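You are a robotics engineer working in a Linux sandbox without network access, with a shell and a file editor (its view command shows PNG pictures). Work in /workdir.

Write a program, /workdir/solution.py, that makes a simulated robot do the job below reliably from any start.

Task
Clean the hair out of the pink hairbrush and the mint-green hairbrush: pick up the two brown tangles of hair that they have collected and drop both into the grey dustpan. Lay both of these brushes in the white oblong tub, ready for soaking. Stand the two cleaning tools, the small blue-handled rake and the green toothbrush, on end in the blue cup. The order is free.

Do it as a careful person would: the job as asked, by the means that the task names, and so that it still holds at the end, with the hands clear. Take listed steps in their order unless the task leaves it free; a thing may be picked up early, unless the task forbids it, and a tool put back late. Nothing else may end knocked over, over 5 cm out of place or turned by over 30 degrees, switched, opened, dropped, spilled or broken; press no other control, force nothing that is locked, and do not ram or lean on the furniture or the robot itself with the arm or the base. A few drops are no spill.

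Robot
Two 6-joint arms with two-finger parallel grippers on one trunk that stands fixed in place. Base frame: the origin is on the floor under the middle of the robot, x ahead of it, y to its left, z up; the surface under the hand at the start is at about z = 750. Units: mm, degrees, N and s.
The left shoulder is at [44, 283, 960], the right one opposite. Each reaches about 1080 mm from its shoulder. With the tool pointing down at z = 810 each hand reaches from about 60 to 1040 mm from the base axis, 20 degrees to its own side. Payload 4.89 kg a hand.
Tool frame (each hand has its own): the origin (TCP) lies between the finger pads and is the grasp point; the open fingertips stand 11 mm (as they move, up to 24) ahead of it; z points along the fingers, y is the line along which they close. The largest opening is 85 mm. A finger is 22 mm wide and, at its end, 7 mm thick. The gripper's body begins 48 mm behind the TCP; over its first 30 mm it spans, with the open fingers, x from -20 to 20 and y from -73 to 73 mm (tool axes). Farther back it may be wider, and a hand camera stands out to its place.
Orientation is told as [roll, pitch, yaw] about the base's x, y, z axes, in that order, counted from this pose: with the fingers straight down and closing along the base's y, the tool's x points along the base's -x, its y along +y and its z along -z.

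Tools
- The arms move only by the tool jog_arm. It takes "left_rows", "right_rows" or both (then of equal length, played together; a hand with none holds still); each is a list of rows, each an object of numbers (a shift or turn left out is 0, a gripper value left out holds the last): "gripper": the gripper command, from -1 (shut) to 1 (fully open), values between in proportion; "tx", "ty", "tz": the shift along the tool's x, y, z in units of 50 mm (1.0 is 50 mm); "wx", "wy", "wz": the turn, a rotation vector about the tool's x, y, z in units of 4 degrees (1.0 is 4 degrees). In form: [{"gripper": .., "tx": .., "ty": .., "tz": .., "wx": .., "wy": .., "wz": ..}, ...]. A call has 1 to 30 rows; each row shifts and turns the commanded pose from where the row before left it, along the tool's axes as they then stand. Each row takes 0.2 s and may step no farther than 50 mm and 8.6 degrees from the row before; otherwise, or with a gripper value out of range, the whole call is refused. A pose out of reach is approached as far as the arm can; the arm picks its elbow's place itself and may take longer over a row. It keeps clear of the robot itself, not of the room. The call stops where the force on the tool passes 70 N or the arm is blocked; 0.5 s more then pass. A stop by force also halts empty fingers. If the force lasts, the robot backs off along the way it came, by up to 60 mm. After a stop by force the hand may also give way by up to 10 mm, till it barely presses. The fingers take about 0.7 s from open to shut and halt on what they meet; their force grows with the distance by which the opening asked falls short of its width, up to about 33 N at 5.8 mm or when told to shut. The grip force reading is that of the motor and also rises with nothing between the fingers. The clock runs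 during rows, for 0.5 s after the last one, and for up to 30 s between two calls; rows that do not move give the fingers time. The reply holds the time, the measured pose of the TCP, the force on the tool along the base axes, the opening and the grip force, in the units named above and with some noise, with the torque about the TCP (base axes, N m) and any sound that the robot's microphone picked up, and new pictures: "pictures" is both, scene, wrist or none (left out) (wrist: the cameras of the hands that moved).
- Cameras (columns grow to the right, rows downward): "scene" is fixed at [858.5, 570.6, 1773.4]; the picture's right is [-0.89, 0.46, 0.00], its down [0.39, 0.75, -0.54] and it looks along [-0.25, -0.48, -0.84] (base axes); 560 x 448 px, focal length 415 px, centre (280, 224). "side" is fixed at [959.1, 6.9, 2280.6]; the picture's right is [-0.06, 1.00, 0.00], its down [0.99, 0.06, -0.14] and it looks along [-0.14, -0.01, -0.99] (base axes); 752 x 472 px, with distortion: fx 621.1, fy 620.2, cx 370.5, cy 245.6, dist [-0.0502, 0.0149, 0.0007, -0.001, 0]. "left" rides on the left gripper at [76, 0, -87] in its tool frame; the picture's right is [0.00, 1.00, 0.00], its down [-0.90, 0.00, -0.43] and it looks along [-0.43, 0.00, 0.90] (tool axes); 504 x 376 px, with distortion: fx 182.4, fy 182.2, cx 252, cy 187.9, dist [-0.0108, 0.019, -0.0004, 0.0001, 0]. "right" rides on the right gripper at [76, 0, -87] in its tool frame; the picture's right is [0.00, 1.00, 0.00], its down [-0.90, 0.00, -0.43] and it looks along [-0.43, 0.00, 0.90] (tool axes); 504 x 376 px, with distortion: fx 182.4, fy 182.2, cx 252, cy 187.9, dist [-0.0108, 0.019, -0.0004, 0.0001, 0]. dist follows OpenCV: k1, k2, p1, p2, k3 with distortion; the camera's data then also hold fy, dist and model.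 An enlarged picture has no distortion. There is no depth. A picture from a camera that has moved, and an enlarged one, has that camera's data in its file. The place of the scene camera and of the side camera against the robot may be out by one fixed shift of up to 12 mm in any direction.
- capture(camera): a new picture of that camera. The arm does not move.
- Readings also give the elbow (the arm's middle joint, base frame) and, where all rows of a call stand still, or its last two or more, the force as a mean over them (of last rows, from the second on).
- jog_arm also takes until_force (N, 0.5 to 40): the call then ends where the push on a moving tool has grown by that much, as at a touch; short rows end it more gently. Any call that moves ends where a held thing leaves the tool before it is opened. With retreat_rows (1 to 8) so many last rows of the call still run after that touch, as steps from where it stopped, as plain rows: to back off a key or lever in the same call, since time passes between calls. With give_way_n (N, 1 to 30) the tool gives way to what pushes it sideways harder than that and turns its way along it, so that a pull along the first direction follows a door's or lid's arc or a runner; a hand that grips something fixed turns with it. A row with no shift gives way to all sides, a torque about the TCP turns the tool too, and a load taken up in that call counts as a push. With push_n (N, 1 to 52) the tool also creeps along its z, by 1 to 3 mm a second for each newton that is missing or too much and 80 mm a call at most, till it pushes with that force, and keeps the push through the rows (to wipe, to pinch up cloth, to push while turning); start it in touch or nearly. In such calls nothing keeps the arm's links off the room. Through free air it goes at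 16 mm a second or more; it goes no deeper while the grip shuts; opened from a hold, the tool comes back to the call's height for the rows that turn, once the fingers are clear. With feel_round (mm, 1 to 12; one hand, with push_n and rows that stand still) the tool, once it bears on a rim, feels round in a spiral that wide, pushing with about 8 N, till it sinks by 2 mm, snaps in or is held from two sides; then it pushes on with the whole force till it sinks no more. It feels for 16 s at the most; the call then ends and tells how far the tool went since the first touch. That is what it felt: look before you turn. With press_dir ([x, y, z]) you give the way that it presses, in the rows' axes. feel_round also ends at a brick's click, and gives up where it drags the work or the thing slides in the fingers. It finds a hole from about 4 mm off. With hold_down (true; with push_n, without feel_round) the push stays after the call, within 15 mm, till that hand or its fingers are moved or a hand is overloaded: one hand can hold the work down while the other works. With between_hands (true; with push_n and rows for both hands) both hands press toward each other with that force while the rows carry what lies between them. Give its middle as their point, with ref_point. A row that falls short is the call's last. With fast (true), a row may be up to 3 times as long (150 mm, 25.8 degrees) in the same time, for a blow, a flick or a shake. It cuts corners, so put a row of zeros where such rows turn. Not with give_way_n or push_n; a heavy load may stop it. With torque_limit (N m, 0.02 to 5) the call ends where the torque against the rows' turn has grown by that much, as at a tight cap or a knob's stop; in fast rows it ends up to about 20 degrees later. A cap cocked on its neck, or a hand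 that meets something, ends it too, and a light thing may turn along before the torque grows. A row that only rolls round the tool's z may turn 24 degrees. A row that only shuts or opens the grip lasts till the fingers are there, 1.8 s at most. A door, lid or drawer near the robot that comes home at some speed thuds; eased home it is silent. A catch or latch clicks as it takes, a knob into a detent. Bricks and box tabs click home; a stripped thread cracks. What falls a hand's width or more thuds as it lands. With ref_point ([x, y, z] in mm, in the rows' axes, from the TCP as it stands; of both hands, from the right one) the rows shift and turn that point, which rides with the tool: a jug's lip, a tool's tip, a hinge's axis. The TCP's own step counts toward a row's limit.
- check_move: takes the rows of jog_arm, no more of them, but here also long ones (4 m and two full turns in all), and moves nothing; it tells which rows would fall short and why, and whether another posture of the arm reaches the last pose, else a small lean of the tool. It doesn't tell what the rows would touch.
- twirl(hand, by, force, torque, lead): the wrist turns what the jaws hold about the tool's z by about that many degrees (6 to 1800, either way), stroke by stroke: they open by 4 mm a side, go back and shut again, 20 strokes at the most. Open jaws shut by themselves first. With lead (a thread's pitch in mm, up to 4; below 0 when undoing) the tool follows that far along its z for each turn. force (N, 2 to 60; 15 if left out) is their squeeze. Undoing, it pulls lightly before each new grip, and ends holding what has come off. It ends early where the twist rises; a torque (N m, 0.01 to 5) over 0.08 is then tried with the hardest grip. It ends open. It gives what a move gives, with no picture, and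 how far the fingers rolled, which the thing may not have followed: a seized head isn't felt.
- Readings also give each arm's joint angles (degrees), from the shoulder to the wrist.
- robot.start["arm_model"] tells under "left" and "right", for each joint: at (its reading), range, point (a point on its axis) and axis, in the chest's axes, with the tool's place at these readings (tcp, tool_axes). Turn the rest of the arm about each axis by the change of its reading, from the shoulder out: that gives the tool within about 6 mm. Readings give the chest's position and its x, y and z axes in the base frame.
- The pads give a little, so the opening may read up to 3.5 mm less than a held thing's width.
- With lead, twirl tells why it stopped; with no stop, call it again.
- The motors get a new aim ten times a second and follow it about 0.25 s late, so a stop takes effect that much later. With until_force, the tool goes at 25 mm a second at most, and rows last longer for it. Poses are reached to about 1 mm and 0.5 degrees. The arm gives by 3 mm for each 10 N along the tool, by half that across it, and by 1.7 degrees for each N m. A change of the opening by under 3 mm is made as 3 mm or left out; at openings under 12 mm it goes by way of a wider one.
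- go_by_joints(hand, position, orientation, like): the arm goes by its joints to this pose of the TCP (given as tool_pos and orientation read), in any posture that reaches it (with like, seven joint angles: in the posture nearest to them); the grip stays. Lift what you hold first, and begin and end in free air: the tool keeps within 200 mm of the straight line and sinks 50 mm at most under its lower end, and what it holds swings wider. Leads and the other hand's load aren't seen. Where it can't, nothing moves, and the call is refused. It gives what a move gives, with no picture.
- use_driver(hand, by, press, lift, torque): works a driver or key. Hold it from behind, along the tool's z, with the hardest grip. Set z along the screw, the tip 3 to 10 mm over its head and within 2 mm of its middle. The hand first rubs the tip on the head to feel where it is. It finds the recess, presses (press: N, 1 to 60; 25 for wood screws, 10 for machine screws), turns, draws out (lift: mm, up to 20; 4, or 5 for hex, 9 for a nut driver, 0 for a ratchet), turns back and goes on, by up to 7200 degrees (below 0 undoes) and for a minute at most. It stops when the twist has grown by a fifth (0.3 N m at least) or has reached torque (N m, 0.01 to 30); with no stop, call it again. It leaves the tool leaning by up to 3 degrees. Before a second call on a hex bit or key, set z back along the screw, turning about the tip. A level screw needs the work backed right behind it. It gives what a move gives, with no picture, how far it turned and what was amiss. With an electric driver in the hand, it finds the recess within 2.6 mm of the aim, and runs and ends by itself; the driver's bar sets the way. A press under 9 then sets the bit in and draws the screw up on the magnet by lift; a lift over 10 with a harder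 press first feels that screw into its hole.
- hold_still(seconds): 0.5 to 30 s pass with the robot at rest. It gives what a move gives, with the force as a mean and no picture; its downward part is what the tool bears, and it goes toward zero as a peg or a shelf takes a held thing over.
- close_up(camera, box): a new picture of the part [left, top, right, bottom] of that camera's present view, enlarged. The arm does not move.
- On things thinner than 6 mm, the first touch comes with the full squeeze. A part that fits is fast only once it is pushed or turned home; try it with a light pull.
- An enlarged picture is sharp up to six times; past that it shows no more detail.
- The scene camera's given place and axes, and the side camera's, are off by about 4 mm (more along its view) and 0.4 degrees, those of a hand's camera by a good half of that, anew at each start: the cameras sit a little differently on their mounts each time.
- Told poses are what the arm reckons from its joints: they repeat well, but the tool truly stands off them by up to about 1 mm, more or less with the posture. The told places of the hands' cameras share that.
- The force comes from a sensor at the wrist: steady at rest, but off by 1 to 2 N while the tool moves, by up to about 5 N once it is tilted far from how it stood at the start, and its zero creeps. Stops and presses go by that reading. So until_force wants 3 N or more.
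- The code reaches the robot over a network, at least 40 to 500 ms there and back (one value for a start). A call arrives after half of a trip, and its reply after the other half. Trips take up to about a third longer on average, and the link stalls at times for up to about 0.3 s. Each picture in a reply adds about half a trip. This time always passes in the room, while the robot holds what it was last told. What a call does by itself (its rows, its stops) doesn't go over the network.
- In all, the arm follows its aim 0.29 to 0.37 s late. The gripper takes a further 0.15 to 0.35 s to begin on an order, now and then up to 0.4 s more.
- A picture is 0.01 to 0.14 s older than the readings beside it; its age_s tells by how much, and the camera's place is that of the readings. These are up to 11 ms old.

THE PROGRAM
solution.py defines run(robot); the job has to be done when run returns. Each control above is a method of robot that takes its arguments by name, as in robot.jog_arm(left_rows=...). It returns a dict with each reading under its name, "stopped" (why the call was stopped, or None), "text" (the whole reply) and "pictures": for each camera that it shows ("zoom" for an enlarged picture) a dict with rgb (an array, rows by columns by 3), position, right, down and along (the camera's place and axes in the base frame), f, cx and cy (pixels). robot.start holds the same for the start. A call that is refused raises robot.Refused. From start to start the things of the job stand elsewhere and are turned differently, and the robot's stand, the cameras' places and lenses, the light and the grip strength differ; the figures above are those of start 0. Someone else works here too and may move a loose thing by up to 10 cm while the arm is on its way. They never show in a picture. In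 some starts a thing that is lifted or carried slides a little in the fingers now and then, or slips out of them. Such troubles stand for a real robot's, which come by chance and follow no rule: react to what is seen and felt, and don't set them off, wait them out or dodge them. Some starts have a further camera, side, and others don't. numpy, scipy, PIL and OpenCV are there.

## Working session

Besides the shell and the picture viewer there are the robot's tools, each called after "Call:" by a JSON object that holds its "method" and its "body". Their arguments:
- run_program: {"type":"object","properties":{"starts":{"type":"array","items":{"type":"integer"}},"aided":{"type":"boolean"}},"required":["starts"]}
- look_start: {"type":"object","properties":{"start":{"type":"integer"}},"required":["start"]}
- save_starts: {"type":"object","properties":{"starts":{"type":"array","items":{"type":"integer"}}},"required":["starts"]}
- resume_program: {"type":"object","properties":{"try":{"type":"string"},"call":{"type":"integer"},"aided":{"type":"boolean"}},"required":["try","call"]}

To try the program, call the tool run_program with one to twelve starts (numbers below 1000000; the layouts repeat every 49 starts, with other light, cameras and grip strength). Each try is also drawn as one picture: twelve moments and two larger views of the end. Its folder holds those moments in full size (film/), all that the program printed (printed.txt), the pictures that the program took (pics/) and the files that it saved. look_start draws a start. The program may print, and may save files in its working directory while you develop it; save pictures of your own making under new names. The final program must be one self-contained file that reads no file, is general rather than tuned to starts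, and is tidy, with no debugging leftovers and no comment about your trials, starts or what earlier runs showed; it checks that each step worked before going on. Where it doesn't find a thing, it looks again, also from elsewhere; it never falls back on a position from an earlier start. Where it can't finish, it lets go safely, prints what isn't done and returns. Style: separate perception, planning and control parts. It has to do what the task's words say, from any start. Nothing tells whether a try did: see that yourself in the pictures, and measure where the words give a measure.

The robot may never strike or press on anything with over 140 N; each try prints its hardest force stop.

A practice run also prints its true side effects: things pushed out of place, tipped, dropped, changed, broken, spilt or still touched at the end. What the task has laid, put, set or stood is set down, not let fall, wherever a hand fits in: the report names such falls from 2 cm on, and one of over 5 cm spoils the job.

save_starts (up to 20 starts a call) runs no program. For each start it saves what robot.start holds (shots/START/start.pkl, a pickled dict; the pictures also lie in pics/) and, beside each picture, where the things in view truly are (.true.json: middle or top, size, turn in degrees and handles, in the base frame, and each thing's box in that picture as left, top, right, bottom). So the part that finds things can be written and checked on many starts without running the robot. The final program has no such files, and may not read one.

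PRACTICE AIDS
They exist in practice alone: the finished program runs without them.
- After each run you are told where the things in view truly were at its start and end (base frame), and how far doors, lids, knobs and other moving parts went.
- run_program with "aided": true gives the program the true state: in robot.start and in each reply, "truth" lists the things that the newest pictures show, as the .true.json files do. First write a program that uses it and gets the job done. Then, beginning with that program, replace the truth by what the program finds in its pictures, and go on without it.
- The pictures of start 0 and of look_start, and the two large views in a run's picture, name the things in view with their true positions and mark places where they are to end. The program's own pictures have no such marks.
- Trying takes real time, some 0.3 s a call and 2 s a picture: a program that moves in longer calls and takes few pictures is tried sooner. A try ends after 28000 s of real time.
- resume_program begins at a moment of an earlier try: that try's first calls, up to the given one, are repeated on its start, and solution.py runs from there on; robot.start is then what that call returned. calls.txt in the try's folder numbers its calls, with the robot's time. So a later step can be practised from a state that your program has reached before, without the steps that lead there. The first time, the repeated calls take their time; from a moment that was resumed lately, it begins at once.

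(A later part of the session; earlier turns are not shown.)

```bash
cd /workdir && cat src/c_planning.py
```

```text
# =============================================================================
# Planning
# =============================================================================

Posture = namedtuple("Posture", "tool elbow wrist knuckle sideways strain")


class Arm:
    """Closed-form kinematics, elbow up. A state is the TCP's x, y, z and the wrist's pitch, roll and spin."""

    def __init__(self, model, chest):
        points, sideways = np.array(model["point"]), np.array(model["axis"][1])
        self.base = points[0] + chest
        self.upper = np.linalg.norm(np.cross(points[3] - points[1], sideways))
        self.fore = np.linalg.norm(np.cross(points[4] - points[3], sideways))
        self.link = np.linalg.norm(points[6] - points[5])
        self.hand = np.linalg.norm(model["tcp"] - points[6])
        self.offset = (points[5] - points[0]) @ sideways
        self.ranges = np.array(model["range"]) + (4, -4)

    def bearing(self, points, offset=0.0):
        x, y = np.moveaxis(points[..., :2] - self.base[:2], -1, 0)
        return np.degrees(np.arctan2(y, x) - np.arcsin(np.clip(offset / np.hypot(x, y), -1, 1)))

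    def state_of(self, tools):
        heading = self.bearing(tools[..., :3, 3] - self.hand * tools[..., :3, 2], self.offset)
        wrist = turn("z", -heading) @ tools @ DOWN
        angles = [np.arctan2(wrist[..., 0, 2], wrist[..., 2, 2]), np.arcsin(-wrist[..., 1, 2].clip(-1, 1)),
                  np.arctan2(wrist[..., 1, 0], wrist[..., 1, 1])]
        return np.concatenate([tools[..., :3, 3], np.degrees(np.stack(angles, axis=-1))], axis=-1)

    def posture(self, states, least_bend=12.0):
        """The tool's pose and the arm's joints for each state; the strain is infinite out of reach."""
        point, (pitch, roll, spin) = states[..., :3], np.moveaxis(states[..., 3:], -1, 0)
        heading = turn("z", self.bearing(point, self.offset + self.hand * np.sin(np.radians(roll))))
        link = heading @ turn("y", pitch)
        tool = moved(link @ turn("x", roll) @ turn("z", spin) @ DOWN, point)
        knuckle = point - self.hand * tool[..., :3, 2]
        ahead, sideways = heading[..., :3, 0], heading[..., :3, 1] * self.offset
        wrist = knuckle - self.link * link[..., :3, 0] - sideways
        out, rise = np.sum((wrist - self.base) * ahead, axis=-1), wrist[..., 2] - self.base[2]
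        cosine = (out ** 2 + rise ** 2 - self.upper ** 2 - self.fore ** 2) / (2 * self.upper * self.fore)
        bend = np.arccos(cosine.clip(-1, 1))
        lean = np.arctan2(out, rise) - np.arctan2(self.fore * np.sin(bend), self.upper + self.fore * np.cos(bend))
        elbow = self.base + self.upper * (np.sin(lean)[..., None] * ahead + np.cos(lean)[..., None] * UP)
        lean, bend = np.degrees(lean), np.degrees(bend)
        allowed = (bend > least_bend) & (bend < 150) & (np.abs(roll) < 72) & (out > 120)
        for joint, angle in ((1, lean), (4, lean + bend - pitch), (6, spin)):
            allowed &= (angle > self.ranges[joint, 0]) & (angle < self.ranges[joint, 1])
        strain = 12 * ramp(bend, 40, 12) + np.abs(spin) / 25 + np.abs(roll) / 15
        return Posture(tool, elbow, wrist, knuckle, sideways, np.where(allowed, strain, np.inf))

    def link_spheres(self, posture):
        """Centres and radii of spheres that fill the arm from the shoulder to the last joint."""
        _, elbow, wrist, knuckle, sideways, _ = posture
        links = ((self.base + sideways, elbow + sideways, 8, 58), (elbow, wrist, 10, 44),
                 (wrist - 0.1 * sideways, wrist + sideways, 5, 42), (wrist + sideways, knuckle, 4, 48))
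        centres = np.concatenate([np.linspace(a, b, count, axis=-2) for a, b, count, _ in links], axis=-2)
        return centres, np.concatenate([np.full(count, radius) for _, _, count, radius in links])


# The gripper's base, the wrist, the camera and the connector, as spheres in the tool frame.
HAND_BODY = np.array([(0, 0, z, 42) for z in range(-112, -270, -30)] + [(50, 0, -100, 12), (-52, 0, -140, 30)]
                     + [(x, y, z, 14) for x in (74, 92) for y in (-9, 9) for z in (-92, -110)], float)

# Each thing as boxes in its own frame: (x from, x to, y from, y to, top).
BRUSH_BOXES = [(-112, -40, -17, 17, 20), (-40, 10, -12, 12, 20), (10, 112, -24, 24, BRISTLE_HEIGHT)]
BOXES = {
    PINK: BRUSH_BOXES, MINT: BRUSH_BOXES,
    RAKE: [(-61, 19, -9, 9, 12), (19, 61, -19, 19, 14)],
    TOOTHBRUSH: [(-95, -60, -7, 7, 17), (-60, 95, -7, 7, 11)],
    CUP: [(-37, 37, -20, 20, CUP_HEIGHT), (-20, 20, -37, 37, CUP_HEIGHT), (-29, 29, -29, 29, CUP_HEIGHT)],
    TUB: [(-135, 135, 70, 76, TUB_HEIGHT), (-135, 135, -76, -70, TUB_HEIGHT),
          (129, 135, -76, 76, TUB_HEIGHT), (-135, -129, -76, 76, TUB_HEIGHT),
          (-130, 130, 65, 72, 35), (-130, 130, -72, -65, 35), (124, 130, -72, 72, 35), (-130, -124, -72, 72, 35)],
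    DUSTPAN: [(-171, -40, -13, 13, 64), (-43, -26, -123, 123, 55), (-43, 60, 117, 123, 55),
              (-43, 60, -123, -117, 55), (60, 150, 117, 123, 36), (60, 150, -123, -117, 36)],
}
FOOTPRINTS = {TUB: [(-135, 135, -76, 76, TUB_HEIGHT)], DUSTPAN: [(-43, 172, -123, 123, 55)]}
ROBOT_BOXES = [(-150, 170, -560, 560, 60), (-80, 60, -50, 50, 1200)]
PARKED = {"left": moved(DOWN, (400, 640, 1170)), "right": moved(DOWN, (400, -640, 1170))}
PARKED_BOXES = {"left": [(-50, 480, 480, 850, 750)], "right": [(-50, 480, -850, -480, 750)]}
SURVEY_POSES = {hand: [moved(turn("y", pitch) @ DOWN, (x, y, 1223)) for x, pitch in ((470, 1), (760, -14))]
                for hand, y in (("left", 300), ("right", -230))}
TANGLE_OPENING = 54.0


def boxes_at(pose, boxes):
    """Boxes as pairs of the frame at their middle and their half sizes."""
    return [(pose @ shift((x0 + x1) / 2, (y0 + y1) / 2, top / 2), np.array([x1 - x0, y1 - y0, top]) / 2)
            for x0, x1, y0, y1, top in boxes]


def skin(name):
    """Points spread over a rod's underside and top."""
    return np.vstack([lattice(np.linspace(x0, x1, int((x1 - x0) / 10) + 2), (y0, 0, y1), (2, top))
                      for x0, x1, y0, y1, top in BOXES[name]])


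def distance_to(boxes, centres, radii=0.0, enough=40.0):
    """For each row of spheres, its least distance to the boxes, up to `enough`."""
    radii = np.broadcast_to(radii, centres.shape[:-1])
    least = np.full(radii.shape, enough)
    for pose, half in boxes:
        extent = np.abs(pose[:3, :3]) @ half + enough
        near = np.abs(centres[..., 0] - pose[0, 3]) - radii < extent[0]
        near &= np.abs(centres[..., 1] - pose[1, 3]) - radii < extent[1]
        if near.any():
            beyond = np.abs((centres[near] - pose[:3, 3]) @ pose[:3, :3]) - half
            distance = np.linalg.norm(np.maximum(beyond, 0), axis=1) + np.minimum(beyond.max(axis=1), 0)
            least[near] = np.minimum(least[near], distance - radii[near])
    return least.min(axis=-1)


def tips_at(orientations, points, opening):
    """Tool poses whose shut fingers reach down to the points, and no corner of the open ones lower."""
    lean_x, lean_y = orientations[..., 2, 0], orientations[..., 2, 1]
    corner = -np.sign(lean_x) * 11 * ramp(np.abs(lean_x), 0.1, 0.7)
    tools = moved(orientations, points - fingertip(10) * orientations[..., :3, 2]
                  - corner[..., None] * orientations[..., :3, 0] * (1, 1, 0))
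    return moved(tools, (11 * np.abs(lean_x) + (opening / 2 + 7) * np.abs(lean_y))[..., None] * UP)


def approach(tools, rise, back):
    """For each tool pose the way to it: a pose to look from, one close above it, and itself."""
    jaw = tools[..., :3, 1]
    above = moved(tools, rise * unit(UP - jaw * jaw[..., 2:]))
    return np.stack([moved(above, back * unit(UP - 2 * tools[..., :3, 2])), above, tools], axis=-3)


def grasp_opening(name):
    return ROD[name].width + 22


def release_opening(name):
    return ROD[name].width + (13 if name in BRUSHES else 26)


def rod_grasps(name, for_cup):
    """Tool poses in a rod's own frame, with their costs."""
    if for_cup:
        pitch, roll, spin = lattice((-28, -35, -45), (0, -5, 5), [180]).T
    else:
        pitch, roll, spin = lattice(range(-40, 41, 10), (0, -5, 5, -10, 10), (0, 180)).T
    orientations = turn("x", roll) @ turn("y", pitch) @ turn("z", spin) @ DOWN
    grasps = tips_at(orientations, np.array([ROD[name].grip, 0, 1.2]), grasp_opening(name))
    deep_enough = (grasp_opening(name) / 2 + 7) * np.sin(np.radians(np.abs(roll))) < ROD[name].height / 2
    return grasps[deep_enough], (0.4 * np.abs(pitch) + 1.5 * np.abs(roll))[deep_enough]


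Way = namedtuple("Way", "hand look above touch cost")
Goal = namedtuple("Goal", "vessel poses costs rise back")


class Planner:
    """Chooses hands, grasps, releases and paths that are in reach and keep clear of the scene."""

    def __init__(self, start, scene):
        self.arms = {hand: Arm(start["arm_model"][hand], start["chest position"]) for hand in HANDS}
        self.scene = scene

    # ---- collisions

    def obstacles(self, hand, without=()):
        scene = self.scene
        boxes = boxes_at(flat(0, 0), ROBOT_BOXES + PARKED_BOXES[other_hand(hand)])
        if scene.counter is not None:
            boxes += boxes_at(scene.counter, [(COUNTER_BACK, COUNTER_BACK + 400, -2000, 2000, 2000)])
        for name, pose in scene.poses.items():
            if name not in without:
                boxes += boxes_at(pose, BOXES[name])
        if CUP in scene.poses and CUP not in without:
            for name in scene.standing:
                reach, top = (50, 122) if name == RAKE else (85, 190)
                boxes += boxes_at(scene.poses[CUP], [(-reach, reach, -reach, reach, top)])
        if TANGLE not in without:
            for (x, y, z), _ in scene.tangles:
                boxes += boxes_at(flat(x, y), [(-16, 16, -16, 16, 1.5 * (z - TABLE))])
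        return boxes

    def clearance(self, hand, posture, opening, boxes, load=None):
        """The room to spare round the arm, the hand and its load (points in the tool frame)."""
        fingers = gripper_spheres(opening)
        centres, radii = self.arms[hand].link_spheres(posture)
        centres = np.concatenate([centres, carry(posture.tool, HAND_BODY[:, :3])], axis=-2)
        radii = np.concatenate([radii + 10, HAND_BODY[:, 3] + 8])
        room = np.minimum(distance_to(boxes, centres, radii), np.min(centres[..., 2] - radii, axis=-1) - TABLE - 12)
        room = np.minimum(room, distance_to(boxes, carry(posture.tool, fingers[:, :3]), fingers[:, 3] + 3))
        return room if load is None else np.minimum(room, distance_to(boxes, carry(posture.tool, load)))

    def _strain(self, hand, ways):
        arm = self.arms[hand]
        states = arm.state_of(ways)
        unbroken = np.ptp(states[..., 5], axis=-1) < 90
        return np.where(unbroken, arm.posture(states).strain.max(axis=-1), np.inf)

    def _crowding(self, hand, ways, opening, boxes, load=None):
        arm = self.arms[hand]
        states = arm.state_of(ways)
        states = np.concatenate(list(np.linspace(states[:, :-1], states[:, 1:], 3, endpoint=False)) + [states[:, -1:]], 1)
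        room = self.clearance(hand, arm.posture(states), opening, boxes, load).min(axis=-1)
        return np.where(room > 0, 12 * ramp(room, 8, 0), np.inf)

    def _best(self, hands, ways, costs, opening, without, load=None):
        """The cheapest of the ways that one of the hands can go, or None."""
        best = None
        for hand in hands:
            totals = costs + self._strain(hand, ways)
            order = np.argsort(totals)[:np.isfinite(totals).sum()]
            boxes = self.obstacles(hand, without)
            for first in range(0, len(order), 24):
                batch = order[first:first + 24]
                if best and totals[batch[0]] >= best.cost - 4:
                    break
                checked = totals[batch] + self._crowding(hand, ways[batch], opening, boxes, load)
                if checked.min() < (best.cost if best else np.inf):
                    best = Way(hand, *ways[batch[np.argmin(checked)], :3], checked.min())
        return best

    # ---- free moves

    def path(self, hand, start, end, opening, load=None, without=()):
        """Tool poses from one free pose to another, as low as the things between allow; or None."""
        arm, boxes = self.arms[hand], self.obstacles(hand, without)
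        ends = arm.state_of(np.array([start, end]))
        ends[:, 5] = ends[:, 5].clip(*(arm.ranges[6] * 0.999))
        spare = self.clearance(hand, arm.posture(ends), opening, boxes, load) - 2
        inward = np.pad(unit(arm.base[:2] - ends[:, :2]), ((0, 0), (0, 4)))
        detours = lattice(range(0, 361, 30), (0, 40, 120, 240))
        for lift, draw in sorted(detours.tolist(), key=lambda detour: detour[0] + 1.5 * detour[1]):
            vias = ends + draw * inward * (np.linalg.norm(ends[:, :3] - arm.base, axis=1, keepdims=True) > 650)
            vias[:, 2] = np.maximum(vias[:, 2], ends[:, 2].min() + lift)
            states = np.vstack([self._line(a, b) for a, b in zip([ends[0], *vias], [*vias, ends[1]])] + [ends[1:]])
            posture = arm.posture(states, least_bend=5.0)
            wanted = np.minimum(spare[0] + 0.1 * gap(posture.tool, start), spare[1] + 0.1 * gap(posture.tool, end))
            if (np.isfinite(posture.strain).all()
                    and np.all(self.clearance(hand, posture, opening, boxes, load) > np.minimum(wanted, 22))):
                return posture.tool
        return None

    @staticmethod
    def _line(a, b):
        count = int(np.ceil(max(np.linalg.norm(b[:3] - a[:3]) / 15, np.linalg.norm(b[3:] - a[3:]) / 4)))
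        return np.linspace(a, b, count, endpoint=False)

    def viewpoint(self, point, hands=HANDS, distance=210.0):
        """A way whose poses are all one from which the hand's camera sees the point well."""
        options = []
        for hand in hands:
            tilt, extra = lattice(range(0, 51, 10), (0, 70, 140)).T
            tools = turn("z", self.arms[hand].bearing(point)) @ turn("y", -tilt) @ DOWN
            tools = moved(tools, point - (distance + extra)[:, None] * tools[:, :3, 2] - 40 * tools[:, :3, 0])
            options.append(self._best([hand], approach(tools, 0, 0), 0.5 * tilt + 0.1 * extra, 85, ()))
        return cheapest(options)

    # ---- tangles

    def pinch(self, tangle, deeper, hands=HANDS, like=None):
        """The way to pinch a tangle just above what it rests on."""
        spin, pitch, roll = lattice(range(0, 360, 15), range(-30, 31, 10), (0, -6, 6)).T
        orientations = turn("z", spin) @ turn("y", pitch) @ turn("x", roll) @ DOWN
        costs = 0.5 * np.abs(pitch) + 1.5 * np.abs(roll) + unlike(orientations, like)
        height = {None: TABLE + 1.2, TUB: TABLE + TUB_FLOOR + 1.2, DUSTPAN: TABLE + PAN_FLOOR + 1.2}.get(tangle.support)
        opening = TANGLE_OPENING
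        if tangle.support in BRUSHES:
            brush = self.scene.poses[tangle.support]
            height = brush[2, 3] + BRISTLE_HEIGHT + (6 if tangle.support == MINT and not deeper else -0.5)
            costs = costs + 15 * np.abs(orientations[:, :3, 1] @ brush[:3, 0]) * (tangle.support == PINK)
            opening = 0
        tools = tips_at(orientations, np.r_[tangle.point[:2], height - deeper], opening)
        return self._best(hands, approach(tools, 40, 55), costs, TANGLE_OPENING,
                          (TANGLE, tangle.support) if tangle.support in BRUSHES else (TANGLE,))

    def drop(self, hand, like=None):
        """The way to let a tangle go just above a free part of the dustpan's floor."""
        points = carry(self.scene.poses[DUSTPAN], lattice([45], (-45, 0, 45), [PAN_FLOOR + 20]))
        taken = sum(100 * ramp(np.linalg.norm(points - tangle.point, axis=1), 90, 20) for tangle in self.scene.tangles)
        which, spin, pitch = lattice(range(3), range(0, 360, 15), (0, -15, 15)).T
        which = which.astype(int)
        tools = tips_at(turn("z", spin) @ turn("y", pitch) @ DOWN, points[which], TANGLE_OPENING)
        costs = (taken + np.array([0, 20, 0]))[which] + 0.5 * np.abs(pitch) + unlike(tools, like)
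        return self._best([hand], approach(tools, 70, 70), costs, TANGLE_OPENING, (TANGLE,))

    # ---- brushes and tools

    def goal(self, name):
        return self._tub_goal(name) if name in BRUSHES else self._cup_goal(name)

    def _tub_goal(self, name):
        """Poses along either side of the tub, rolled so that the hand leans away from the wall."""
        side, offset, roll, yaw = lattice((-1, 1), (33, 37, 27), (10, 15, 20, 26), (0, 180)).T
        axis = ROD[name].height
        poses = (self.scene.poses[TUB] @ flat(0, side * offset, 0 * side, TUB_FLOOR + axis + 2 + 0.4 * roll)
                 @ turn("x", side * roll) @ turn("z", yaw) @ shift(0, 0, -axis))
        return Goal(TUB, poses, 0.3 * roll + 0.8 * np.abs(offset - 33), 95, 50)

    def _cup_goal(self, name):
        """Upright poses on the cup's floor, on the side that a tool already there leaves free."""
        foot = spot(self.scene.poses[CUP], 0, 0, CUP_FLOOR + 3)
        for other in self.scene.standing.values():
            if other is not None:
                foot = foot + 13 * unit(other[:3, 0] * (1, 1, 0)) + 8 * UP
        heading, lean = lattice(range(0, 360, 10), (0, 6, -6)).T
        poses = (shift(foot) @ turn("z", heading) @ turn("y", 90 - lean)
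                 @ shift(-ROD[name].half_length, 0, -ROD[name].height))
        return Goal(CUP, poses, np.abs(lean), 135 if self.scene.standing else 115, 80)

    @staticmethod
    def table_goal(pose):
        return Goal(None, moved(pose, 2 * UP)[None], np.zeros(1), 40, 55)

    def release(self, name, hand, held, goal, like=None):
        """The way to bring a rod, held at this pose in the tool frame, to one of the goal's poses."""
        tools = goal.poses @ inverse(held)
        ways = approach(tools, goal.rise, goal.back)
        without = (name, TANGLE, CUP) if goal.vessel == CUP else (name, TANGLE)
        return self._best([hand], ways, goal.costs + unlike(tools, like), release_opening(name), without,
                          carry(held, skin(name)))

    def _grasps(self, name, pose, hand, for_cup, like=None):
        """All the ways to grasp a lying rod with this hand, cheapest first."""
        grasps, costs = rod_grasps(name, for_cup)
        ways = approach(pose @ grasps, 25, 80)
        costs = costs + self._strain(hand, ways) + unlike(ways[:, 2], like)
        usable = np.isfinite(costs)
        if usable.any():
            costs[usable] += self._crowding(hand, ways[usable], grasp_opening(name), self.obstacles(hand, (name, TANGLE)))
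        return [Way(hand, *ways[i], costs[i]) for i in np.argsort(costs) if np.isfinite(costs[i])]

    def _transfer(self, name, pose, grasps, goal):
        """The first of the grasps from which the rod can be brought to the goal, or None."""
        for grasp in grasps[:8]:
            release = self.release(name, grasp.hand, inverse(grasp.touch) @ pose, goal)
            if release:
                return grasp._replace(cost=grasp.cost + release.cost)
        return None

    def grasp(self, name, goal, hands=HANDS, like=None, pose=None):
        """The way to grasp a rod so that the same hand can bring it to the goal, or None."""
        pose = self.scene.poses[name] if pose is None else pose
        return cheapest(self._transfer(name, pose, self._grasps(name, pose, hand, goal.vessel == CUP, like), goal)
                        for hand in hands)

    def free_places(self, name):
        """Level poses for a rod on the open counter, with a cost for the nearness of other things."""
        poses = flat(*lattice(range(300, 951, 40), range(-280, 401, 40), range(0, 360, 30)).T)
        points = carry(poses, lattice(np.linspace(-1, 1, 9) * ROD[name].half_length, [0], [10]))
        boxes = [box for other, pose in self.scene.poses.items() if other != name
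                 for box in boxes_at(pose, BOXES[other] + FOOTPRINTS.get(other, []))]
        boxes += [box for (x, y, _), _ in self.scene.tangles for box in boxes_at(flat(x, y), [(-20, 20, -20, 20, 20)])]
        room = distance_to(boxes, points, enough=110.0)
        seam = np.abs((spot(poses, ROD[name].grip, 0, 0) - self.scene.counter[:3, 3]) @ self.scene.counter[:3, 0])
        usable = self.scene.on_counter(points, 60).all(axis=1) & (room > 45) & (seam > 30)
        return poses[usable], 20 * ramp(room[usable], 110, 45)

    def relay(self, name, goal):
        """A place to lay a rod that can't go to its goal in one grasp, and from which it can; or None."""
        pose = self.scene.poses[name]
        grasps = {hand: self._grasps(name, pose, hand, False) for hand in HANDS}
        places, costs = self.free_places(name)
        costs = costs + gap(places, pose) / 60 + twist(places, pose) / 30
        first, last = np.full((2, len(places)), np.inf)
        regrasps, regrasp_costs = rod_grasps(name, goal.vessel == CUP)
        for hand in HANDS:
            for grasp in grasps[hand][:2]:
                ways = approach(places @ inverse(pose) @ grasp.touch, 40, 55)
                first = np.minimum(first, grasp.cost + self._strain(hand, ways))
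            for regrasp in regrasps[np.argsort(regrasp_costs)[:3]]:
                onward = self._strain(hand, approach(goal.poses @ regrasp, goal.rise, goal.back)).min()
                last = np.minimum(last, onward + self._strain(hand, approach(places @ regrasp, 25, 80)))
        costs = costs + first + last
        for index in np.argsort(costs)[:min(120, np.isfinite(costs).sum())]:
            stop = self.table_goal(places[index])
            if (any(self._transfer(name, pose, grasps[hand][:2], stop) for hand in HANDS)
                    and self.grasp(name, goal, pose=places[index])):
                return stop
        return None

    def drag(self, name, hands=HANDS, like=None):
        """The way to press shut fingertips on a rod that is out of reach, and the pull that draws it nearer."""
        pose = self.scene.poses[name]
        tops = [(-50, 0, 18), (-65, 0, 18), (-82, 0, 18), (60, 0, 28), (85, 0, 28)] if name in BRUSHES else [(10, 0, 10)]
        points = carry(pose, tops)
        options = []
        for hand in hands:
            bearing = self.arms[hand].bearing(pose[:3, 3])
            which, tilt, spin = lattice(range(len(tops)), range(0, 56, 5), (0, -90, 90, -160, 160)).T
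            orientations = turn("z", bearing) @ turn("y", -tilt) @ turn("z", spin) @ DOWN
            lowest = -np.clip(orientations[:, 2, :2] / 0.25, -1, 1) * (11, 7)
            tips = np.einsum("nij,nj->ni", orientations[:, :3, :3], np.c_[lowest, np.full(len(lowest), fingertip(0))])
            tools = moved(orientations, points[which.astype(int)] - tips)
            costs = 3 * which + 0.4 * tilt + unlike(tools, like)
            for pull, pull_cost in self._pulls(name, hand)[:3]:
                ways = np.concatenate([approach(tools, 20, 85), moved(tools, pull)[:, None]], axis=1)
                way = self._best([hand], ways, costs + pull_cost, 0, (name,))
                if way:
                    options.append((way, pull))
        return min(options, key=lambda option: option[0].cost, default=(None, None))

    def _pulls(self, name, hand):
        """Level pulls toward the robot along which a rod meets nothing, cheapest first."""
        pose = self.scene.poses[name]
        heading, length = lattice(range(120, 241, 15), (130, 100, 70, 45)).T
        pulls = turn("z", heading)[:, :3, 0] * length[:, None]
        swept = np.concatenate([carry(pose, skin(name)) + share * pulls[:, None] for share in (0.3, 0.65, 1)], axis=1)
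        room = distance_to(self.obstacles(hand, (name, TANGLE)), swept)
        gain = pulls @ unit(self.arms[hand].base - pose[:3, 3])
        costs = 25 * ramp(room, 40, 5) - 0.2 * gain
        return [(pulls[i], costs[i]) for i in np.argsort(costs) if room[i] > 5]


def other_hand(hand):
    return HANDS[hand == "left"]


def cheapest(ways):
    return min((way for way in ways if way), key=lambda way: way.cost, default=None)


def unlike(tools, like):
    """A cost that makes a second plan keep to the tool's orientation of the first."""
    return 0.0 if like is None else np.minimum(twist(tools, like), 40)
```

```bash
cd /workdir && cat src/d_control.py; cat dev/tail.py dev/build.sh
```

```text
# =============================================================================
# Control
# =============================================================================

class Setback(Exception):
    """A step didn't work; the scene has to be looked at again."""


class Hands:
    """The robot's calls, in terms of poses."""

    def __init__(self, robot):
        self.robot = robot
        self.reading = robot.start

    def tool(self, hand):
        pose = shift(self.reading[hand + "_tool_pos"])
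        pose[:3, :3] = Rotation.from_euler("xyz", self.reading[hand + "_orientation"], degrees=True).as_matrix()
        return pose @ DOWN

    def opening(self, hand):
        return self.reading[hand + "_gripper_width"]

    def _jog(self, hand, rows, **options):
        for first in range(0, len(rows), 30):
            self.reading = self.robot.jog_arm(**{hand + "_rows": rows[first:first + 30]}, **options)
            if self.reading["stopped"]:
                break
        return self.reading["stopped"]

    def follow(self, hand, poses, step=46.0, opening=None, **options):
        """Move through the poses in even rows of at most `step` mm; return why it stopped, if it did."""
        poses = np.concatenate([self.tool(hand)[None], poses])
        effort = np.maximum(gap(poses[1:], poses[:-1]) / step, twist(poses[1:], poses[:-1]) / 8.0)
        effort = np.r_[0, np.cumsum(effort + 1e-6)]
        marks = np.linspace(0, effort[-1], int(np.ceil(effort[-1])) + 1)
        points = np.column_stack([np.interp(marks, effort, column) for column in poses[:, :3, 3].T])
        turns = Slerp(effort, Rotation.from_matrix(poses[:, :3, :3]))(marks)
        shifts = turns[:-1].inv().apply(np.diff(points, axis=0)) / 50
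        spins = (turns[:-1].inv() * turns[1:]).as_rotvec(degrees=True) / 4
        rows = [dict(zip(("tx", "ty", "tz", "wx", "wy", "wz"), row)) for row in np.hstack([shifts, spins]).tolist()]
        if opening is not None:
            rows[0]["gripper"] = self._command(opening)
        return self._jog(hand, rows, **options)

    def set_opening(self, hand, opening):
        self._jog(hand, [{"gripper": self._command(opening)}])
        return self.opening(hand)

    @staticmethod
    def _command(opening):
        return float(np.clip(opening / 42.5 - 1, -1, 1))

    def look(self, hand, box=None):
        """The view of a hand's camera: all of it, or a part enlarged."""
        if box is None:
            picture = self.robot.capture(camera=hand)["pictures"][hand]
        else:
            picture = self.robot.close_up(camera=hand, box=[int(side) for side in box])["pictures"]["zoom"]
        return View(picture, self.tool(hand), self.opening(hand))

    def look_past_fingers(self, hand):
        rows, columns = self.robot.start["pictures"][hand]["rgb"].shape[:2]
        return self.look(hand, (0.22 * columns, 0, 0.78 * columns, 0.56 * rows))

    def look_closely(self, hand, view, point, radius):
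        """An enlargement of the part of the hand's present view round a point."""
        size = np.array(view.rays.shape[1::-1])
        half = np.clip(radius * view.focal[0] / ((point - view.position) @ view.axes[2]) / size[1], 0.085, 0.4) * size
        middle = np.clip(view.project(point), half, size - half)
        return self.look(hand, (*(middle - half), *(middle + half)))


class Job:
    """The steps of the job, each with its checks."""

    ROUNDS = 10

    def __init__(self, robot):
        self.hands = Hands(robot)
        self.scene = Scene()
        self.planner = Planner(robot.start, self.scene)
        self.failures = Counter()
        self.troubles = (Setback, robot.Refused)
        self.load = None

    def run(self):
        """Work through what a survey shows to be undone, until one shows nothing; return what is left."""
        for _ in range(self.ROUNDS):
            self.attempt("survey", self.survey)
            steps = [name for name in self.undone() if self.failures[name] < 6]
            if not steps:
                break
            for name in steps:
                if not self.attempt(name, self.clear_hair if name == TANGLE else lambda: self.put_away(name)):
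                    break
        for hand in HANDS:
            self.attempt("parking", lambda: self.park(hand))
        return self.undone()

    def undone(self):
        scene = self.scene
        hair = [TANGLE] if scene.loose_tangles() or len(scene.tangles) < 2 else []
        return hair + [name for name in RODS if not scene.is_home(name)]

    def attempt(self, name, step):
        try:
            step()
            return True
        except self.troubles as trouble:
            print(f"{name}: {trouble}")
            self.failures[name] += 1
            self.let_go_safely()
            return False

    # ---- moving

    def travel(self, hand, pose, opening=None, without=()):
        """Go through free air, with whatever the hand holds."""
        load = carry(self.load.pose, skin(self.load.name)) if self.holds_rod(hand) else None
        width = max(self.hands.opening(hand), opening or 0)
        path = self.planner.path(hand, self.hands.tool(hand), pose, width, load, without)
        if path is None:
            raise Setback("no free path")
        self.move(hand, path, opening=opening)
        if gap(self.hands.tool(hand), pose) > 15:
            raise Setback("the arm fell short")

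    def move(self, hand, poses, **options):
        stopped = self.hands.follow(hand, poses, **options)
        if stopped:
            raise Setback(stopped)

    def feel(self, hand, pose, step=3.0):
        """Move slowly to a pose, stopping at a touch; return by how much the hand stays short of it."""
        self.hands.follow(hand, [pose], step=step, until_force=4.0)
        return gap(self.hands.tool(hand), pose)

    def park(self, hand):
        if gap(self.hands.tool(hand), PARKED[hand]) > 20:
            self.travel(hand, PARKED[hand], 85)

    def go_to_look(self, way, opening=None):
        self.park(other_hand(way.hand))
        self.travel(way.hand, way.look, opening)
        return self.hands.look(way.hand)

    def home_in(self, what, plan, update, opening=None):
        """Go to a way's first pose, look and plan again, until the plan holds still."""
        way = plan(None)
        for _ in range(4):
            if way is None:
                raise Setback(f"no way to {what}")
            update(way.hand, self.go_to_look(way, opening))
            last, way = way, plan(way)
            if way and gap(way.look, last.look) < 25 and twist(way.look, last.look) < 25:
                return way
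        raise Setback(f"the way to {what} keeps changing")

    def descend(self, way, opening=None):
        """From a way's first pose down to its last; return by how much the hand stays short."""
        if opening is not None:
            self.hands.set_opening(way.hand, opening)
        self.move(way.hand, [way.look, way.above], step=25)
        return self.feel(way.hand, way.touch)

    def withdraw(self, way):
        self.move(way.hand, [way.above, way.look], step=20)

    # ---- looking

    def survey(self):
        views = []
        for hand in sorted(HANDS, key=lambda each: self.hands.tool(each)[2, 3]):
            for pose in sorted(SURVEY_POSES[hand], key=lambda each: gap(each, self.hands.tool(hand))):
                self.travel(hand, pose, 85)
                views.append(self.hands.look_past_fingers(hand))
        self.scene.survey(views)

    def refind(self, name, view):
        if not self.scene.find([view], name, near=self.scene.poses[name]):
            raise Setback(f"the {name} is no longer where it was")

    def need(self, *names):
        for name in names:
            if name not in self.scene.poses:
                raise Setback(f"the {name} was not found")

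    # ---- hair

    def clear_hair(self):
        self.need(DUSTPAN)
        if not self.scene.loose_tangles():
            raise Setback("a tangle was not found")
        for _ in range(8):
            if not self.scene.loose_tangles():
                return
            tangle = self.scene.loose_tangles()[0]
            if tangle.support in BRUSHES and not self.planner.pinch(tangle, 0):
                self.draw_nearer(tangle.support)
            else:
                self.drop_in_dustpan(self.pinch(tangle))

    def pinch(self, tangle):
        def update(hand, view):
            nonlocal tangle
            if tangle.support in BRUSHES:
                self.refind(tangle.support, view)
            seen = self.scene.find_tangles([view], near=tangle.point)
            if not seen:
                raise Setback("the tangle is no longer where it was")
            tangle = min(seen, key=lambda each: np.linalg.norm(each.point - tangle.point))

        def plan(last):
            deeper = 1.0 * min(self.failures[TANGLE], 3)
            if last:
                return self.planner.pinch(tangle, deeper, [last.hand], last.touch)
            return self.planner.pinch(tangle, deeper, [hand for hand in HANDS if self.planner.drop(hand)])

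        way = self.home_in("pinch the tangle", plan, update, 85)
        if self.descend(way, TANGLE_OPENING) > 8:
            raise Setback("something is in the fingers' way")
        width = self.hands.set_opening(way.hand, 0)
        if width > 6:
            self.hands.set_opening(way.hand, TANGLE_OPENING)
            raise Setback("the fingers met more than hair")
        self.load = Load(way.hand, TANGLE, None)
        self.withdraw(way)
        self.scene.tangles = [each for each in self.scene.tangles if each is not tangle]
        if self.scene.find_tangles([self.hands.look(way.hand)], near=tangle.point, radius=35):
            raise Setback("the tangle stayed behind")
        return way.hand

    def drop_in_dustpan(self, hand):
        way = self.home_in("reach the dustpan", lambda last: self.planner.drop(hand, last and last.touch),
                           lambda _, view: self.refind(DUSTPAN, view))
        self.move(hand, [way.look, way.above, way.touch], step=25)
        self.hands.set_opening(hand, TANGLE_OPENING)
        self.load = None
        self.withdraw(way)
        before = len(self.scene.tangles)
        self.scene.find_tangles([self.hands.look(hand)], near=way.touch[:3, 3], radius=60)
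        if len(self.scene.tangles) <= before:
            raise Setback("the tangle is not seen in the dustpan")

    # ---- brushes and tools

    def put_away(self, name):
        self.need(name, TUB if name in BRUSHES else CUP)
        for _ in range(5):
            if self.scene.is_home(name):
                return
            goal = self.planner.goal(name)
            if not self.planner.grasp(name, goal):
                goal = self.planner.relay(name, goal)
            if goal:
                self.pick_up(name, goal)
                self.put_down(goal)
            else:
                self.draw_nearer(name)
        raise Setback("it doesn't get to its place")

    def draw_nearer(self, name):
        pull = None

        def plan(last):
            nonlocal pull
            way, pull = self.planner.drag(name, [last.hand], last.touch) if last else self.planner.drag(name)
            return way

        way = self.home_in(f"reach the {name}", plan, lambda _, view: self.refind(name, view), 85)
        before = self.scene.poses[name]
        self.descend(way._replace(touch=moved(way.touch, -6 * UP)), 0)
        tool = self.hands.tool(way.hand)
        self.hands.follow(way.hand, [moved(tool, pull)], step=8, push_n=6, press_dir=(-tool[2, :3]).tolist())
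        self.move(way.hand, [moved(way.above, pull), moved(way.look, pull)], step=20)
        self.hands.set_opening(way.hand, 85)
        view = self.hands.look(way.hand)
        self.scene.poses[name] = moved(before, pull / 2)
        self.refind(name, view)
        self.scene.tangles = [tangle for tangle in self.scene.tangles if tangle.support != name]
        self.scene.find_tangles([view], near=self.scene.poses[name][:3, 3])
        if gap(self.scene.poses[name], before) < 15:
            raise Setback(f"the {name} didn't come along")

    def pick_up(self, name, goal):
        def plan(last):
            return self.planner.grasp(name, goal, [last.hand], last.touch) if last else self.planner.grasp(name, goal)

        def update(hand, view):
            self.refind(name, view)
            if name == RAKE:
                self.refind(name, self.hands.look_closely(hand, view, spot(self.scene.poses[name], -21, 0, 6), 95))

        way = self.home_in(f"grasp the {name}", plan, update, 85)
        if self.descend(way, grasp_opening(name)) > 6:
            raise Setback("something is in the fingers' way")
        self.hands.set_opening(way.hand, 0)
        self.load = Load(way.hand, name, inverse(self.hands.tool(way.hand)) @ self.scene.poses.pop(name))
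        self.check_grip()
        self.withdraw(way)
        self.check_grip()

    def holds_rod(self, hand):
        return self.load is not None and self.load.hand == hand and self.load.name != TANGLE

    def check_grip(self):
        if self.hands.opening(self.load.hand) < 2.5:
            raise Setback("it is not in the fingers")

    def put_down(self, goal):
        hand, name, _ = self.load

        def update(_, view):
            nonlocal goal
            self.check_grip()
            fit_in_hand(view, name, self.hands.tool(hand), self.load.pose)
            if goal.vessel:
                self.refind(goal.vessel, view)
                goal = self.planner.goal(name)

        way = self.home_in(f"put the {name} down",
                           lambda last: self.planner.release(name, hand, self.load.pose, goal, last and last.touch),
                           update)
        if self.descend(way) > 14:
            raise Setback("it touched too early")
        self.check_grip()
        laid = self.hands.tool(hand) @ self.load.pose
        self.hands.set_opening(hand, release_opening(name))
        self.load = None
        if goal.vessel == CUP:
            self.leave_cup(name, way)
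        else:
            self.scene.poses[name] = flat(*laid[:2, 3], yaw_of(laid))
            self.withdraw(way)
            self.hands.set_opening(hand, 85)
            self.refind(name, self.hands.look(hand))

    def leave_cup(self, name, way):
        """Back out from beside a tool that now stands in the cup, and see how it leans."""
        self.scene.standing[name] = None
        back = self.hands.tool(way.hand) @ shift(0, 0, -110)
        self.move(way.hand, [back], step=15)
        rim = spot(self.scene.poses[CUP], 0, 0, CUP_HEIGHT)
        viewpoint = self.planner.viewpoint(rim, [way.hand])
        if viewpoint is None:
            raise Setback("no way to look into the cup")
        view = self.hands.look_closely(way.hand, self.go_to_look(viewpoint, 85), rim, 110)
        self.refind(CUP, view)
        self.scene.standing[name] = standing_pose(view, name, self.scene.poses[CUP])
        if self.scene.standing[name] is None:
            raise Setback("it is not seen in the cup")

    def let_go_safely(self):
        """After a setback: lift the hands off the work and lay down what one of them still holds."""
        try:
            for hand in HANDS:
                tool = self.hands.tool(hand)
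                if tool[2, 3] < TABLE + 110:
                    self.hands.follow(hand, approach(tool, 50, 50)[1::-1], step=20)
            if self.load and self.holds_rod(self.load.hand):
                self.check_grip()
                places, costs = self.planner.free_places(self.load.name)
                costs = costs + gap(places, self.hands.tool(self.load.hand)) / 30
                self.put_down(Goal(None, moved(places, 2 * UP), costs, 40, 55))
        except self.troubles as trouble:
            print(f"letting go: {trouble}")
        self.load = None


Load = namedtuple("Load", "hand name pose")


def run(robot):
    undone = Job(robot).run()
    print("Not done: " + ", ".join(undone) if undone else "The job is done.")


# ---------------- development harness ----------------
import pickle, time, sys, traceback
_N={PINK:PINK,MINT:MINT,RAKE:'brush-cleaning rake',TOOTHBRUSH:'old toothbrush',TUB:'soaking tub',DUSTPAN:'dustpan',CUP:'plastic cup'}
_L=[];_S=[];_T={};_J=[None];_t0=time.time()
def _log(*a):
    j=_J[0]; _L.append('%6.1f %4.0f '%(j.hands.reading['t'] if j else 0,time.time()-_t0)+' '.join(str(x) for x in a))
_print=print
def print(*a): _log('PRINT',*a); _print(str(a[0])[:160])
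def _stack(): return '/'.join(f.name for f in traceback.extract_stack() if f.name in('survey','pinch','drop_in_dustpan','draw_nearer','pick_up','put_down','leave_cup','let_go_safely','home_in','park','feel','withdraw','descend','search','inspect'))
def _short(t): return (t.get('centre',t.get('top')),t.get('yaw'),t.get('tilt'))
class _Spy:
    def __init__(s,r): s._r=r; s.start=r.start; s.Refused=r.Refused; s.n=0
    def __getattr__(s,name):
        def call(**kw):
            r=getattr(s._r,name)(**kw); s.n+=1; j=_J[0]
            if name in('capture','close_up'):
                p=dict(list(r['pictures'].values())[0]);h=kw['camera']
                p.update(cam=h,truth=r.get('truth'),tag=_stack(),call=s.n,load=tuple(j.load) if j.load else None,poses=dict(j.scene.poses),counter=j.scene.counter)
                if h in HANDS: p.update(tool=j.hands.tool(h),opening=j.hands.opening(h))
                p['rgb']=None; _S.append(p)
                _log('#%d'%s.n,name,h,p['tag'],'shot',len(_S)-1)
                for t in r.get('truth') or []:
                    o=_T.get(t['name'])
                    if 'top' in t and o: t=dict(t,centre=t['top'][:2]+[787.])
                    if o and np.abs(np.subtract(_short(o)[0],_short(t)[0]))[:2 if 'tub' in t['name'] else 3].max()>2: _log('      TRUTH',t['name'],_short(t))
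                    _T[t['name']]=t
            else:
                h='left' if 'left_rows' in kw else 'right'; rows=kw.get(h+'_rows',[])
                _log('#%d'%s.n,name[:3],h[0],len(rows),_stack(),r[h+'_tool_pos'],[round(x) for x in r[h+'_orientation']],'w',r[h+'_gripper_width'],'F',r[h+'_wrist_force'],r['stopped'] or '',*[(k,v) for k,v in r.items() if 'sound' in k or 'heard' in k or 'micro' in k])
            return r
        return call
def _err(name,pose):
    t=_T.get(_N[name])
    if not t: return ''
    c=_short(t)[0]; d=inverse(flat(c[0],c[1],0 if name==CUP else t['yaw']+180*(name==TOOTHBRUSH)))@pose; per={TUB:180,CUP:1e-9}.get(name,360)
    return 'err %.1f %.1f %.1f'%(d[0,3],d[1,3],(yaw_of(d)+per/2)%per-per/2)
_locate=locate
def locate(views,name,*a,**k):
    pose,score=_locate(views,name,*a,**k); _log('      locate',name,pose[:3,3].round(),round(yaw_of(pose)),'score %.2f'%score,_err(name,pose)); return pose,score
_fih=fit_in_hand
def fit_in_hand(view,name,tool,held,*a):
    pose,score=_fih(view,name,tool,held,*a); d=inverse(held)@pose; t=_T.get(_N[name])
    e='' if not t else ('true mid in assumed frame',(spot(inverse(tool@held),t['centre'])-[0,0,t['size'][2]/2]).round(1),'in fitted',(spot(inverse(tool@pose),t['centre'])-[0,0,t['size'][2]/2]).round(1))
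    _log('      inhand',name,d[:3,3].round(1),'pitch %.1f'%np.degrees(np.arctan2(d[0,2],d[0,0])),'score %.2f'%score,*e); return pose,score
_ft=Scene.find_tangles
def _ft2(s,*a,**k):
    f=_ft(s,*a,**k); _log('      tangles',[(t.point.round().tolist(),*t[1:]) for t in f],'true',[_T[n]['centre'] for n in _T if 'tangle' in n]); return f
Scene.find_tangles=_ft2
_ji=Job.__init__
def _ji2(s,r): _ji(s,r); _J[0]=s
Job.__init__=_ji2
_run=run
def run(robot):
    try: _run(_Spy(robot))
    except BaseException: _log(traceback.format_exc()); raise
    finally:
        open('log.txt','w').write('\n'.join(_L)+'\n'); pickle.dump(_S,open('shots.pkl','wb'))
#!/bin/bash
cd /workdir; cat src/[a-z]_*.py > solution.py
for f in "$@"; do cat dev/$f.py >> solution.py; done
python3 -c "import ast;ast.parse(open('solution.py').read())"; date
```

```bash
cd /workdir && cat dev/common.py dev/t_plan.py dev/t_survey.py && dev/build.sh tail
```

```text
import pickle, json, glob, numpy as np, cv2, os
def load(s):
    st=pickle.load(open(f'/workdir/shots/{s}/start.pkl','rb'))
    tr={}
    for f in sorted(glob.glob(f'/workdir/shots/{s}/pics/*.true.json')):
        for t in json.load(open(f))['things']: tr.setdefault(t['name'],t)
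    return st,tr
def sheet(ims,cols,path,scale=1):
    h=max(i.shape[0] for i in ims); w=max(i.shape[1] for i in ims)
    rows=(len(ims)+cols-1)//cols
    o=np.zeros((rows*h,cols*w,3),np.uint8)
    for k,i in enumerate(ims):
        if i.ndim==2: i=np.dstack([i]*3)
        o[k//cols*h:k//cols*h+i.shape[0],k%cols*w:k%cols*w+i.shape[1]]=i
    if scale!=1: o=cv2.resize(o,None,fx=scale,fy=scale,interpolation=cv2.INTER_AREA if scale<1 else cv2.INTER_CUBIC)
    cv2.imwrite(path,o[...,::-1])
def proj(p,X):
    d=np.asarray(X,float)-p['position']; z=d@p['along']
    return np.stack([p['cx']+p['f']*(d@p['right'])/z,p['cy']+p['f']*(d@p['down'])/z],-1)
def rect(p,c,yaw,z,L,W,res):
    a=np.radians(yaw); u,v=np.meshgrid(np.arange(-L,L+1e-6,res),np.arange(W,-W-1e-6,-res))
    X=np.dstack([c[0]+u*np.cos(a)-v*np.sin(a),c[1]+u*np.sin(a)+v*np.cos(a),np.full(u.shape,z)])
    m=(proj(p,X)-0.5).astype(np.float32)
    im=p['rgb'].astype(np.float32); im=im/np.median(im.reshape(-1,3)/(im.mean(2).reshape(-1,1)+1e-3),0)
    ok=cv2.remap(np.ones(im.shape[:2],np.float32),m,None,cv2.INTER_LINEAR)
    return cv2.remap(im,m,None,cv2.INTER_CUBIC),ok
def grid(im,L,W,res,step=10):
    im=np.clip(im,0,255).astype(np.uint8).copy()
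    for x in range(-L//step*step,L+1,step):
        for y in range(-W//step*step,W+1,step):
            cv2.circle(im,(int(round((x+L)/res)),int(round((W-y)/res))),2 if x%50==0 and y%50==0 else 0,(255,255,0) if (x or y) else (255,0,0),-1)
    return im
NAMES={'pink hairbrush':'pink hairbrush','mint hairbrush':'mint hairbrush','rake':'brush-cleaning rake','toothbrush':'old toothbrush','tub':'soaking tub','dustpan':'dustpan','cup':'plastic cup'}
def src(*parts):
    import types
    m=types.ModuleType('sol')
    code=''.join(open(f).read() for f in sorted(glob.glob('/workdir/src/*.py')) if not parts or os.path.basename(f)[0] in parts)
    open('/tmp/sol_cat.py','w').write(code)
    exec(compile(code,'/tmp/sol_cat.py','exec'),m.__dict__); return m
def err(m,n,pose,t):
    c=t.get('centre',t.get('top')); d=(m.inverse(m.flat(c[0],c[1],t['yaw'] if n!='cup' else 0))@pose)
    per={'tub':180,'cup':1e-9}.get(n,360)
    return d[0,3],d[1,3],(m.yaw_of(d)+per/2)%per-per/2
from common import *
import time,sys
m=src()
def scene_of(s):
    st,tr=load(s); sc=m.Scene()
    for n,k in NAMES.items():
        c=tr[k].get('centre',tr[k].get('top')); sc.poses[n]=m.flat(c[0],c[1],tr[k]['yaw']+180*(n=='toothbrush'))
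    sc.counter,score=m.locate_counter([m.View(st['pictures'][c]) for c in('left','right','side')])
    sc.tangles=[m.Tangle(np.array(tr['round hair tangle']['centre']),m.PINK),m.Tangle(np.array(tr['long hair tangle']['centre']),m.MINT)]
    return st,sc
def d(w): return 'None' if w is None else '%s t%d c%d'%(w.hand[0],np.degrees(np.arccos(-w.touch[2,2].clip(-1,1))).round(),w.cost)
if __name__=='__main__':
  for s in map(int,sys.argv[1:]) if sys.argv[1:] else range(35):
    st,sc=scene_of(s); P=m.Planner(st,sc); o=[]; t0=time.time()
    for t in sc.tangles:
        w=P.pinch(t,0); o.append('T '+d(w)+('' if w else ' drag '+d(P.drag(t.support)[0])))
    sc.tangles=[]
    for n in m.RODS:
        g=P.goal(n); w=P.grasp(n,g); x=n[:4]+' '
        if not w:
            r=P.relay(n,g)
            if r: x+='relay '+d(P.grasp(n,r))+' '; sc.poses[n]=m.moved(r.poses[0],-2*m.UP); w=P.grasp(n,g)
            else: x+='DRAG '+d(P.drag(n)[0])+' '
        if w:
            held=m.inverse(w.touch)@sc.poses[n]; rel=P.release(n,w.hand,held,g); x+=d(w)+'>'+d(rel)[2:]
            del sc.poses[n]
            if P.path(w.hand,w.look,rel.look,20,m.carry(held,m.skin(n))) is None: x+=' NOPATH'
            if n in m.BRUSHES: q=rel.touch@held; sc.poses[n]=m.flat(*q[:2,3],m.yaw_of(q))
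            else: sc.standing[n]=None
        else: del sc.poses[n]
        o.append(x)
    print(s,int(sc.counter[0,3]),int(m.yaw_of(sc.counter)),' | '.join(o),'%.0fs'%(time.time()-t0),flush=True)
from common import *
import time,sys
m=src('a','b')
for s in range(12):
    S=pickle.load(open(f'../runs/005_start{s}/shots.pkl','rb'));tr=load(s)[1]
    t0=time.time();V=[m.View(p) for p in S];o=[]
    for n,k in NAMES.items():
        fits=sorted([m.settle(V,n,p) for p in m.sweep(V,n,*m.WORK_AREA)],key=lambda f:-f[1])
        o.append('%s %4.1f %4.1f %4.1f %.2f/%.2f'%(n[:4],*err(m,n,fits[0][0],tr[k]),fits[0][1],fits[1][1] if len(fits)>1 else 0))
    print(s,' | '.join(o),'%.1fs'%(time.time()-t0))
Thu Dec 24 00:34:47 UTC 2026
```

View /workdir/start0/pics/000_scene.png

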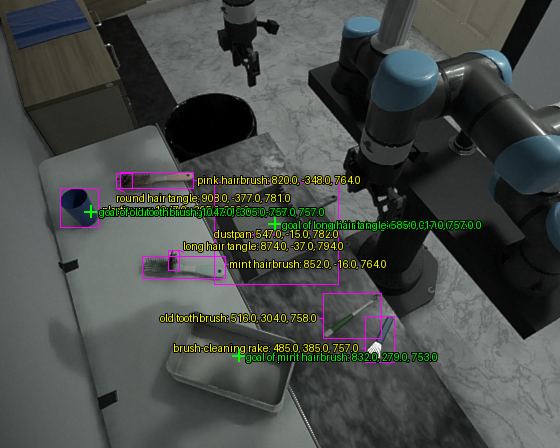

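Call:
{"method": "run_program", "body": {"starts": [0], "aided": true}}

```text
start 0: the program ran to its end; ended at 525 s after 228 calls; force stops 0; side effects: none; picture: runs/006_start0/film.png
truly, at the start (base frame, mm): round hair tangle middle [908.0, -377.0, 781.0]; dustpan middle [547.0, -15.0, 782.0], turned -3.0 degrees; long hair tangle middle [874.0, -37.0, 794.0]; pink hairbrush middle [820.0, -348.0, 764.0], turned -19.0 degrees; soaking tub top [832.0, 279.0, 753.0], turned -45.0 degrees; mint hairbrush middle [852.0, -16.0, 764.0], turned -33.0 degrees; brush-cleaning rake middle [485.0, 385.0, 757.0], turned 32.0 degrees; plastic cup middle [1047.0, -305.0, 800.0], turned 63.0 degrees; old toothbrush middle [516.0, 304.0, 758.0], turned -171.0 degrees
truly, at the end (base frame, mm): round hair tangle middle [601.0, 30.0, 759.0]; dustpan middle [547.0, -15.0, 782.0], turned -3.0 degrees; long hair tangle middle [874.0, 284.0, 798.0]; pink hairbrush middle [808.0, 254.0, 768.0], turned -46.0 degrees; soaking tub top [832.0, 279.0, 753.0], turned -45.0 degrees; mint hairbrush middle [859.0, 308.0, 768.0], turned -46.0 degrees; brush-cleaning rake middle [1039.0, -309.0, 808.0], turned 27.0 degrees; plastic cup middle [1047.0, -305.0, 800.0], turned 63.0 degrees; old toothbrush middle [780.0, -281.0, 758.0], turned 1.0 degrees
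truly, parts that move: top right table drawer slides from 0 (shut) to 344 (open) mm: 0 at the start, 0 to 0 on the way, 0 at the end; centre table drawer slides from 0 (shut) to 344 (open) mm: 0 at the start, 0 to 0 on the way, 0 at the end; top left table drawer slides from 0 (shut) to 344 (open) mm: 0 at the start, 0 to 0 on the way, 0 at the end
hair tangle: the arm fell short
hair tangle: the arm fell short
hair tangle: the arm fell short
hair tangle: the arm fell short
hair tangle: the arm fell short
hair tangle: the arm fell short
toothbrush: it is not in the fingers
letting go: it is not in the fingers
toothbrush: it is not in the fingers
letting go: it is not in the fingers
toothbrush: the cup is no longer where it was
toothbrush: the cup is no longer where it was
Not done: hair tangle, toothbrush
```

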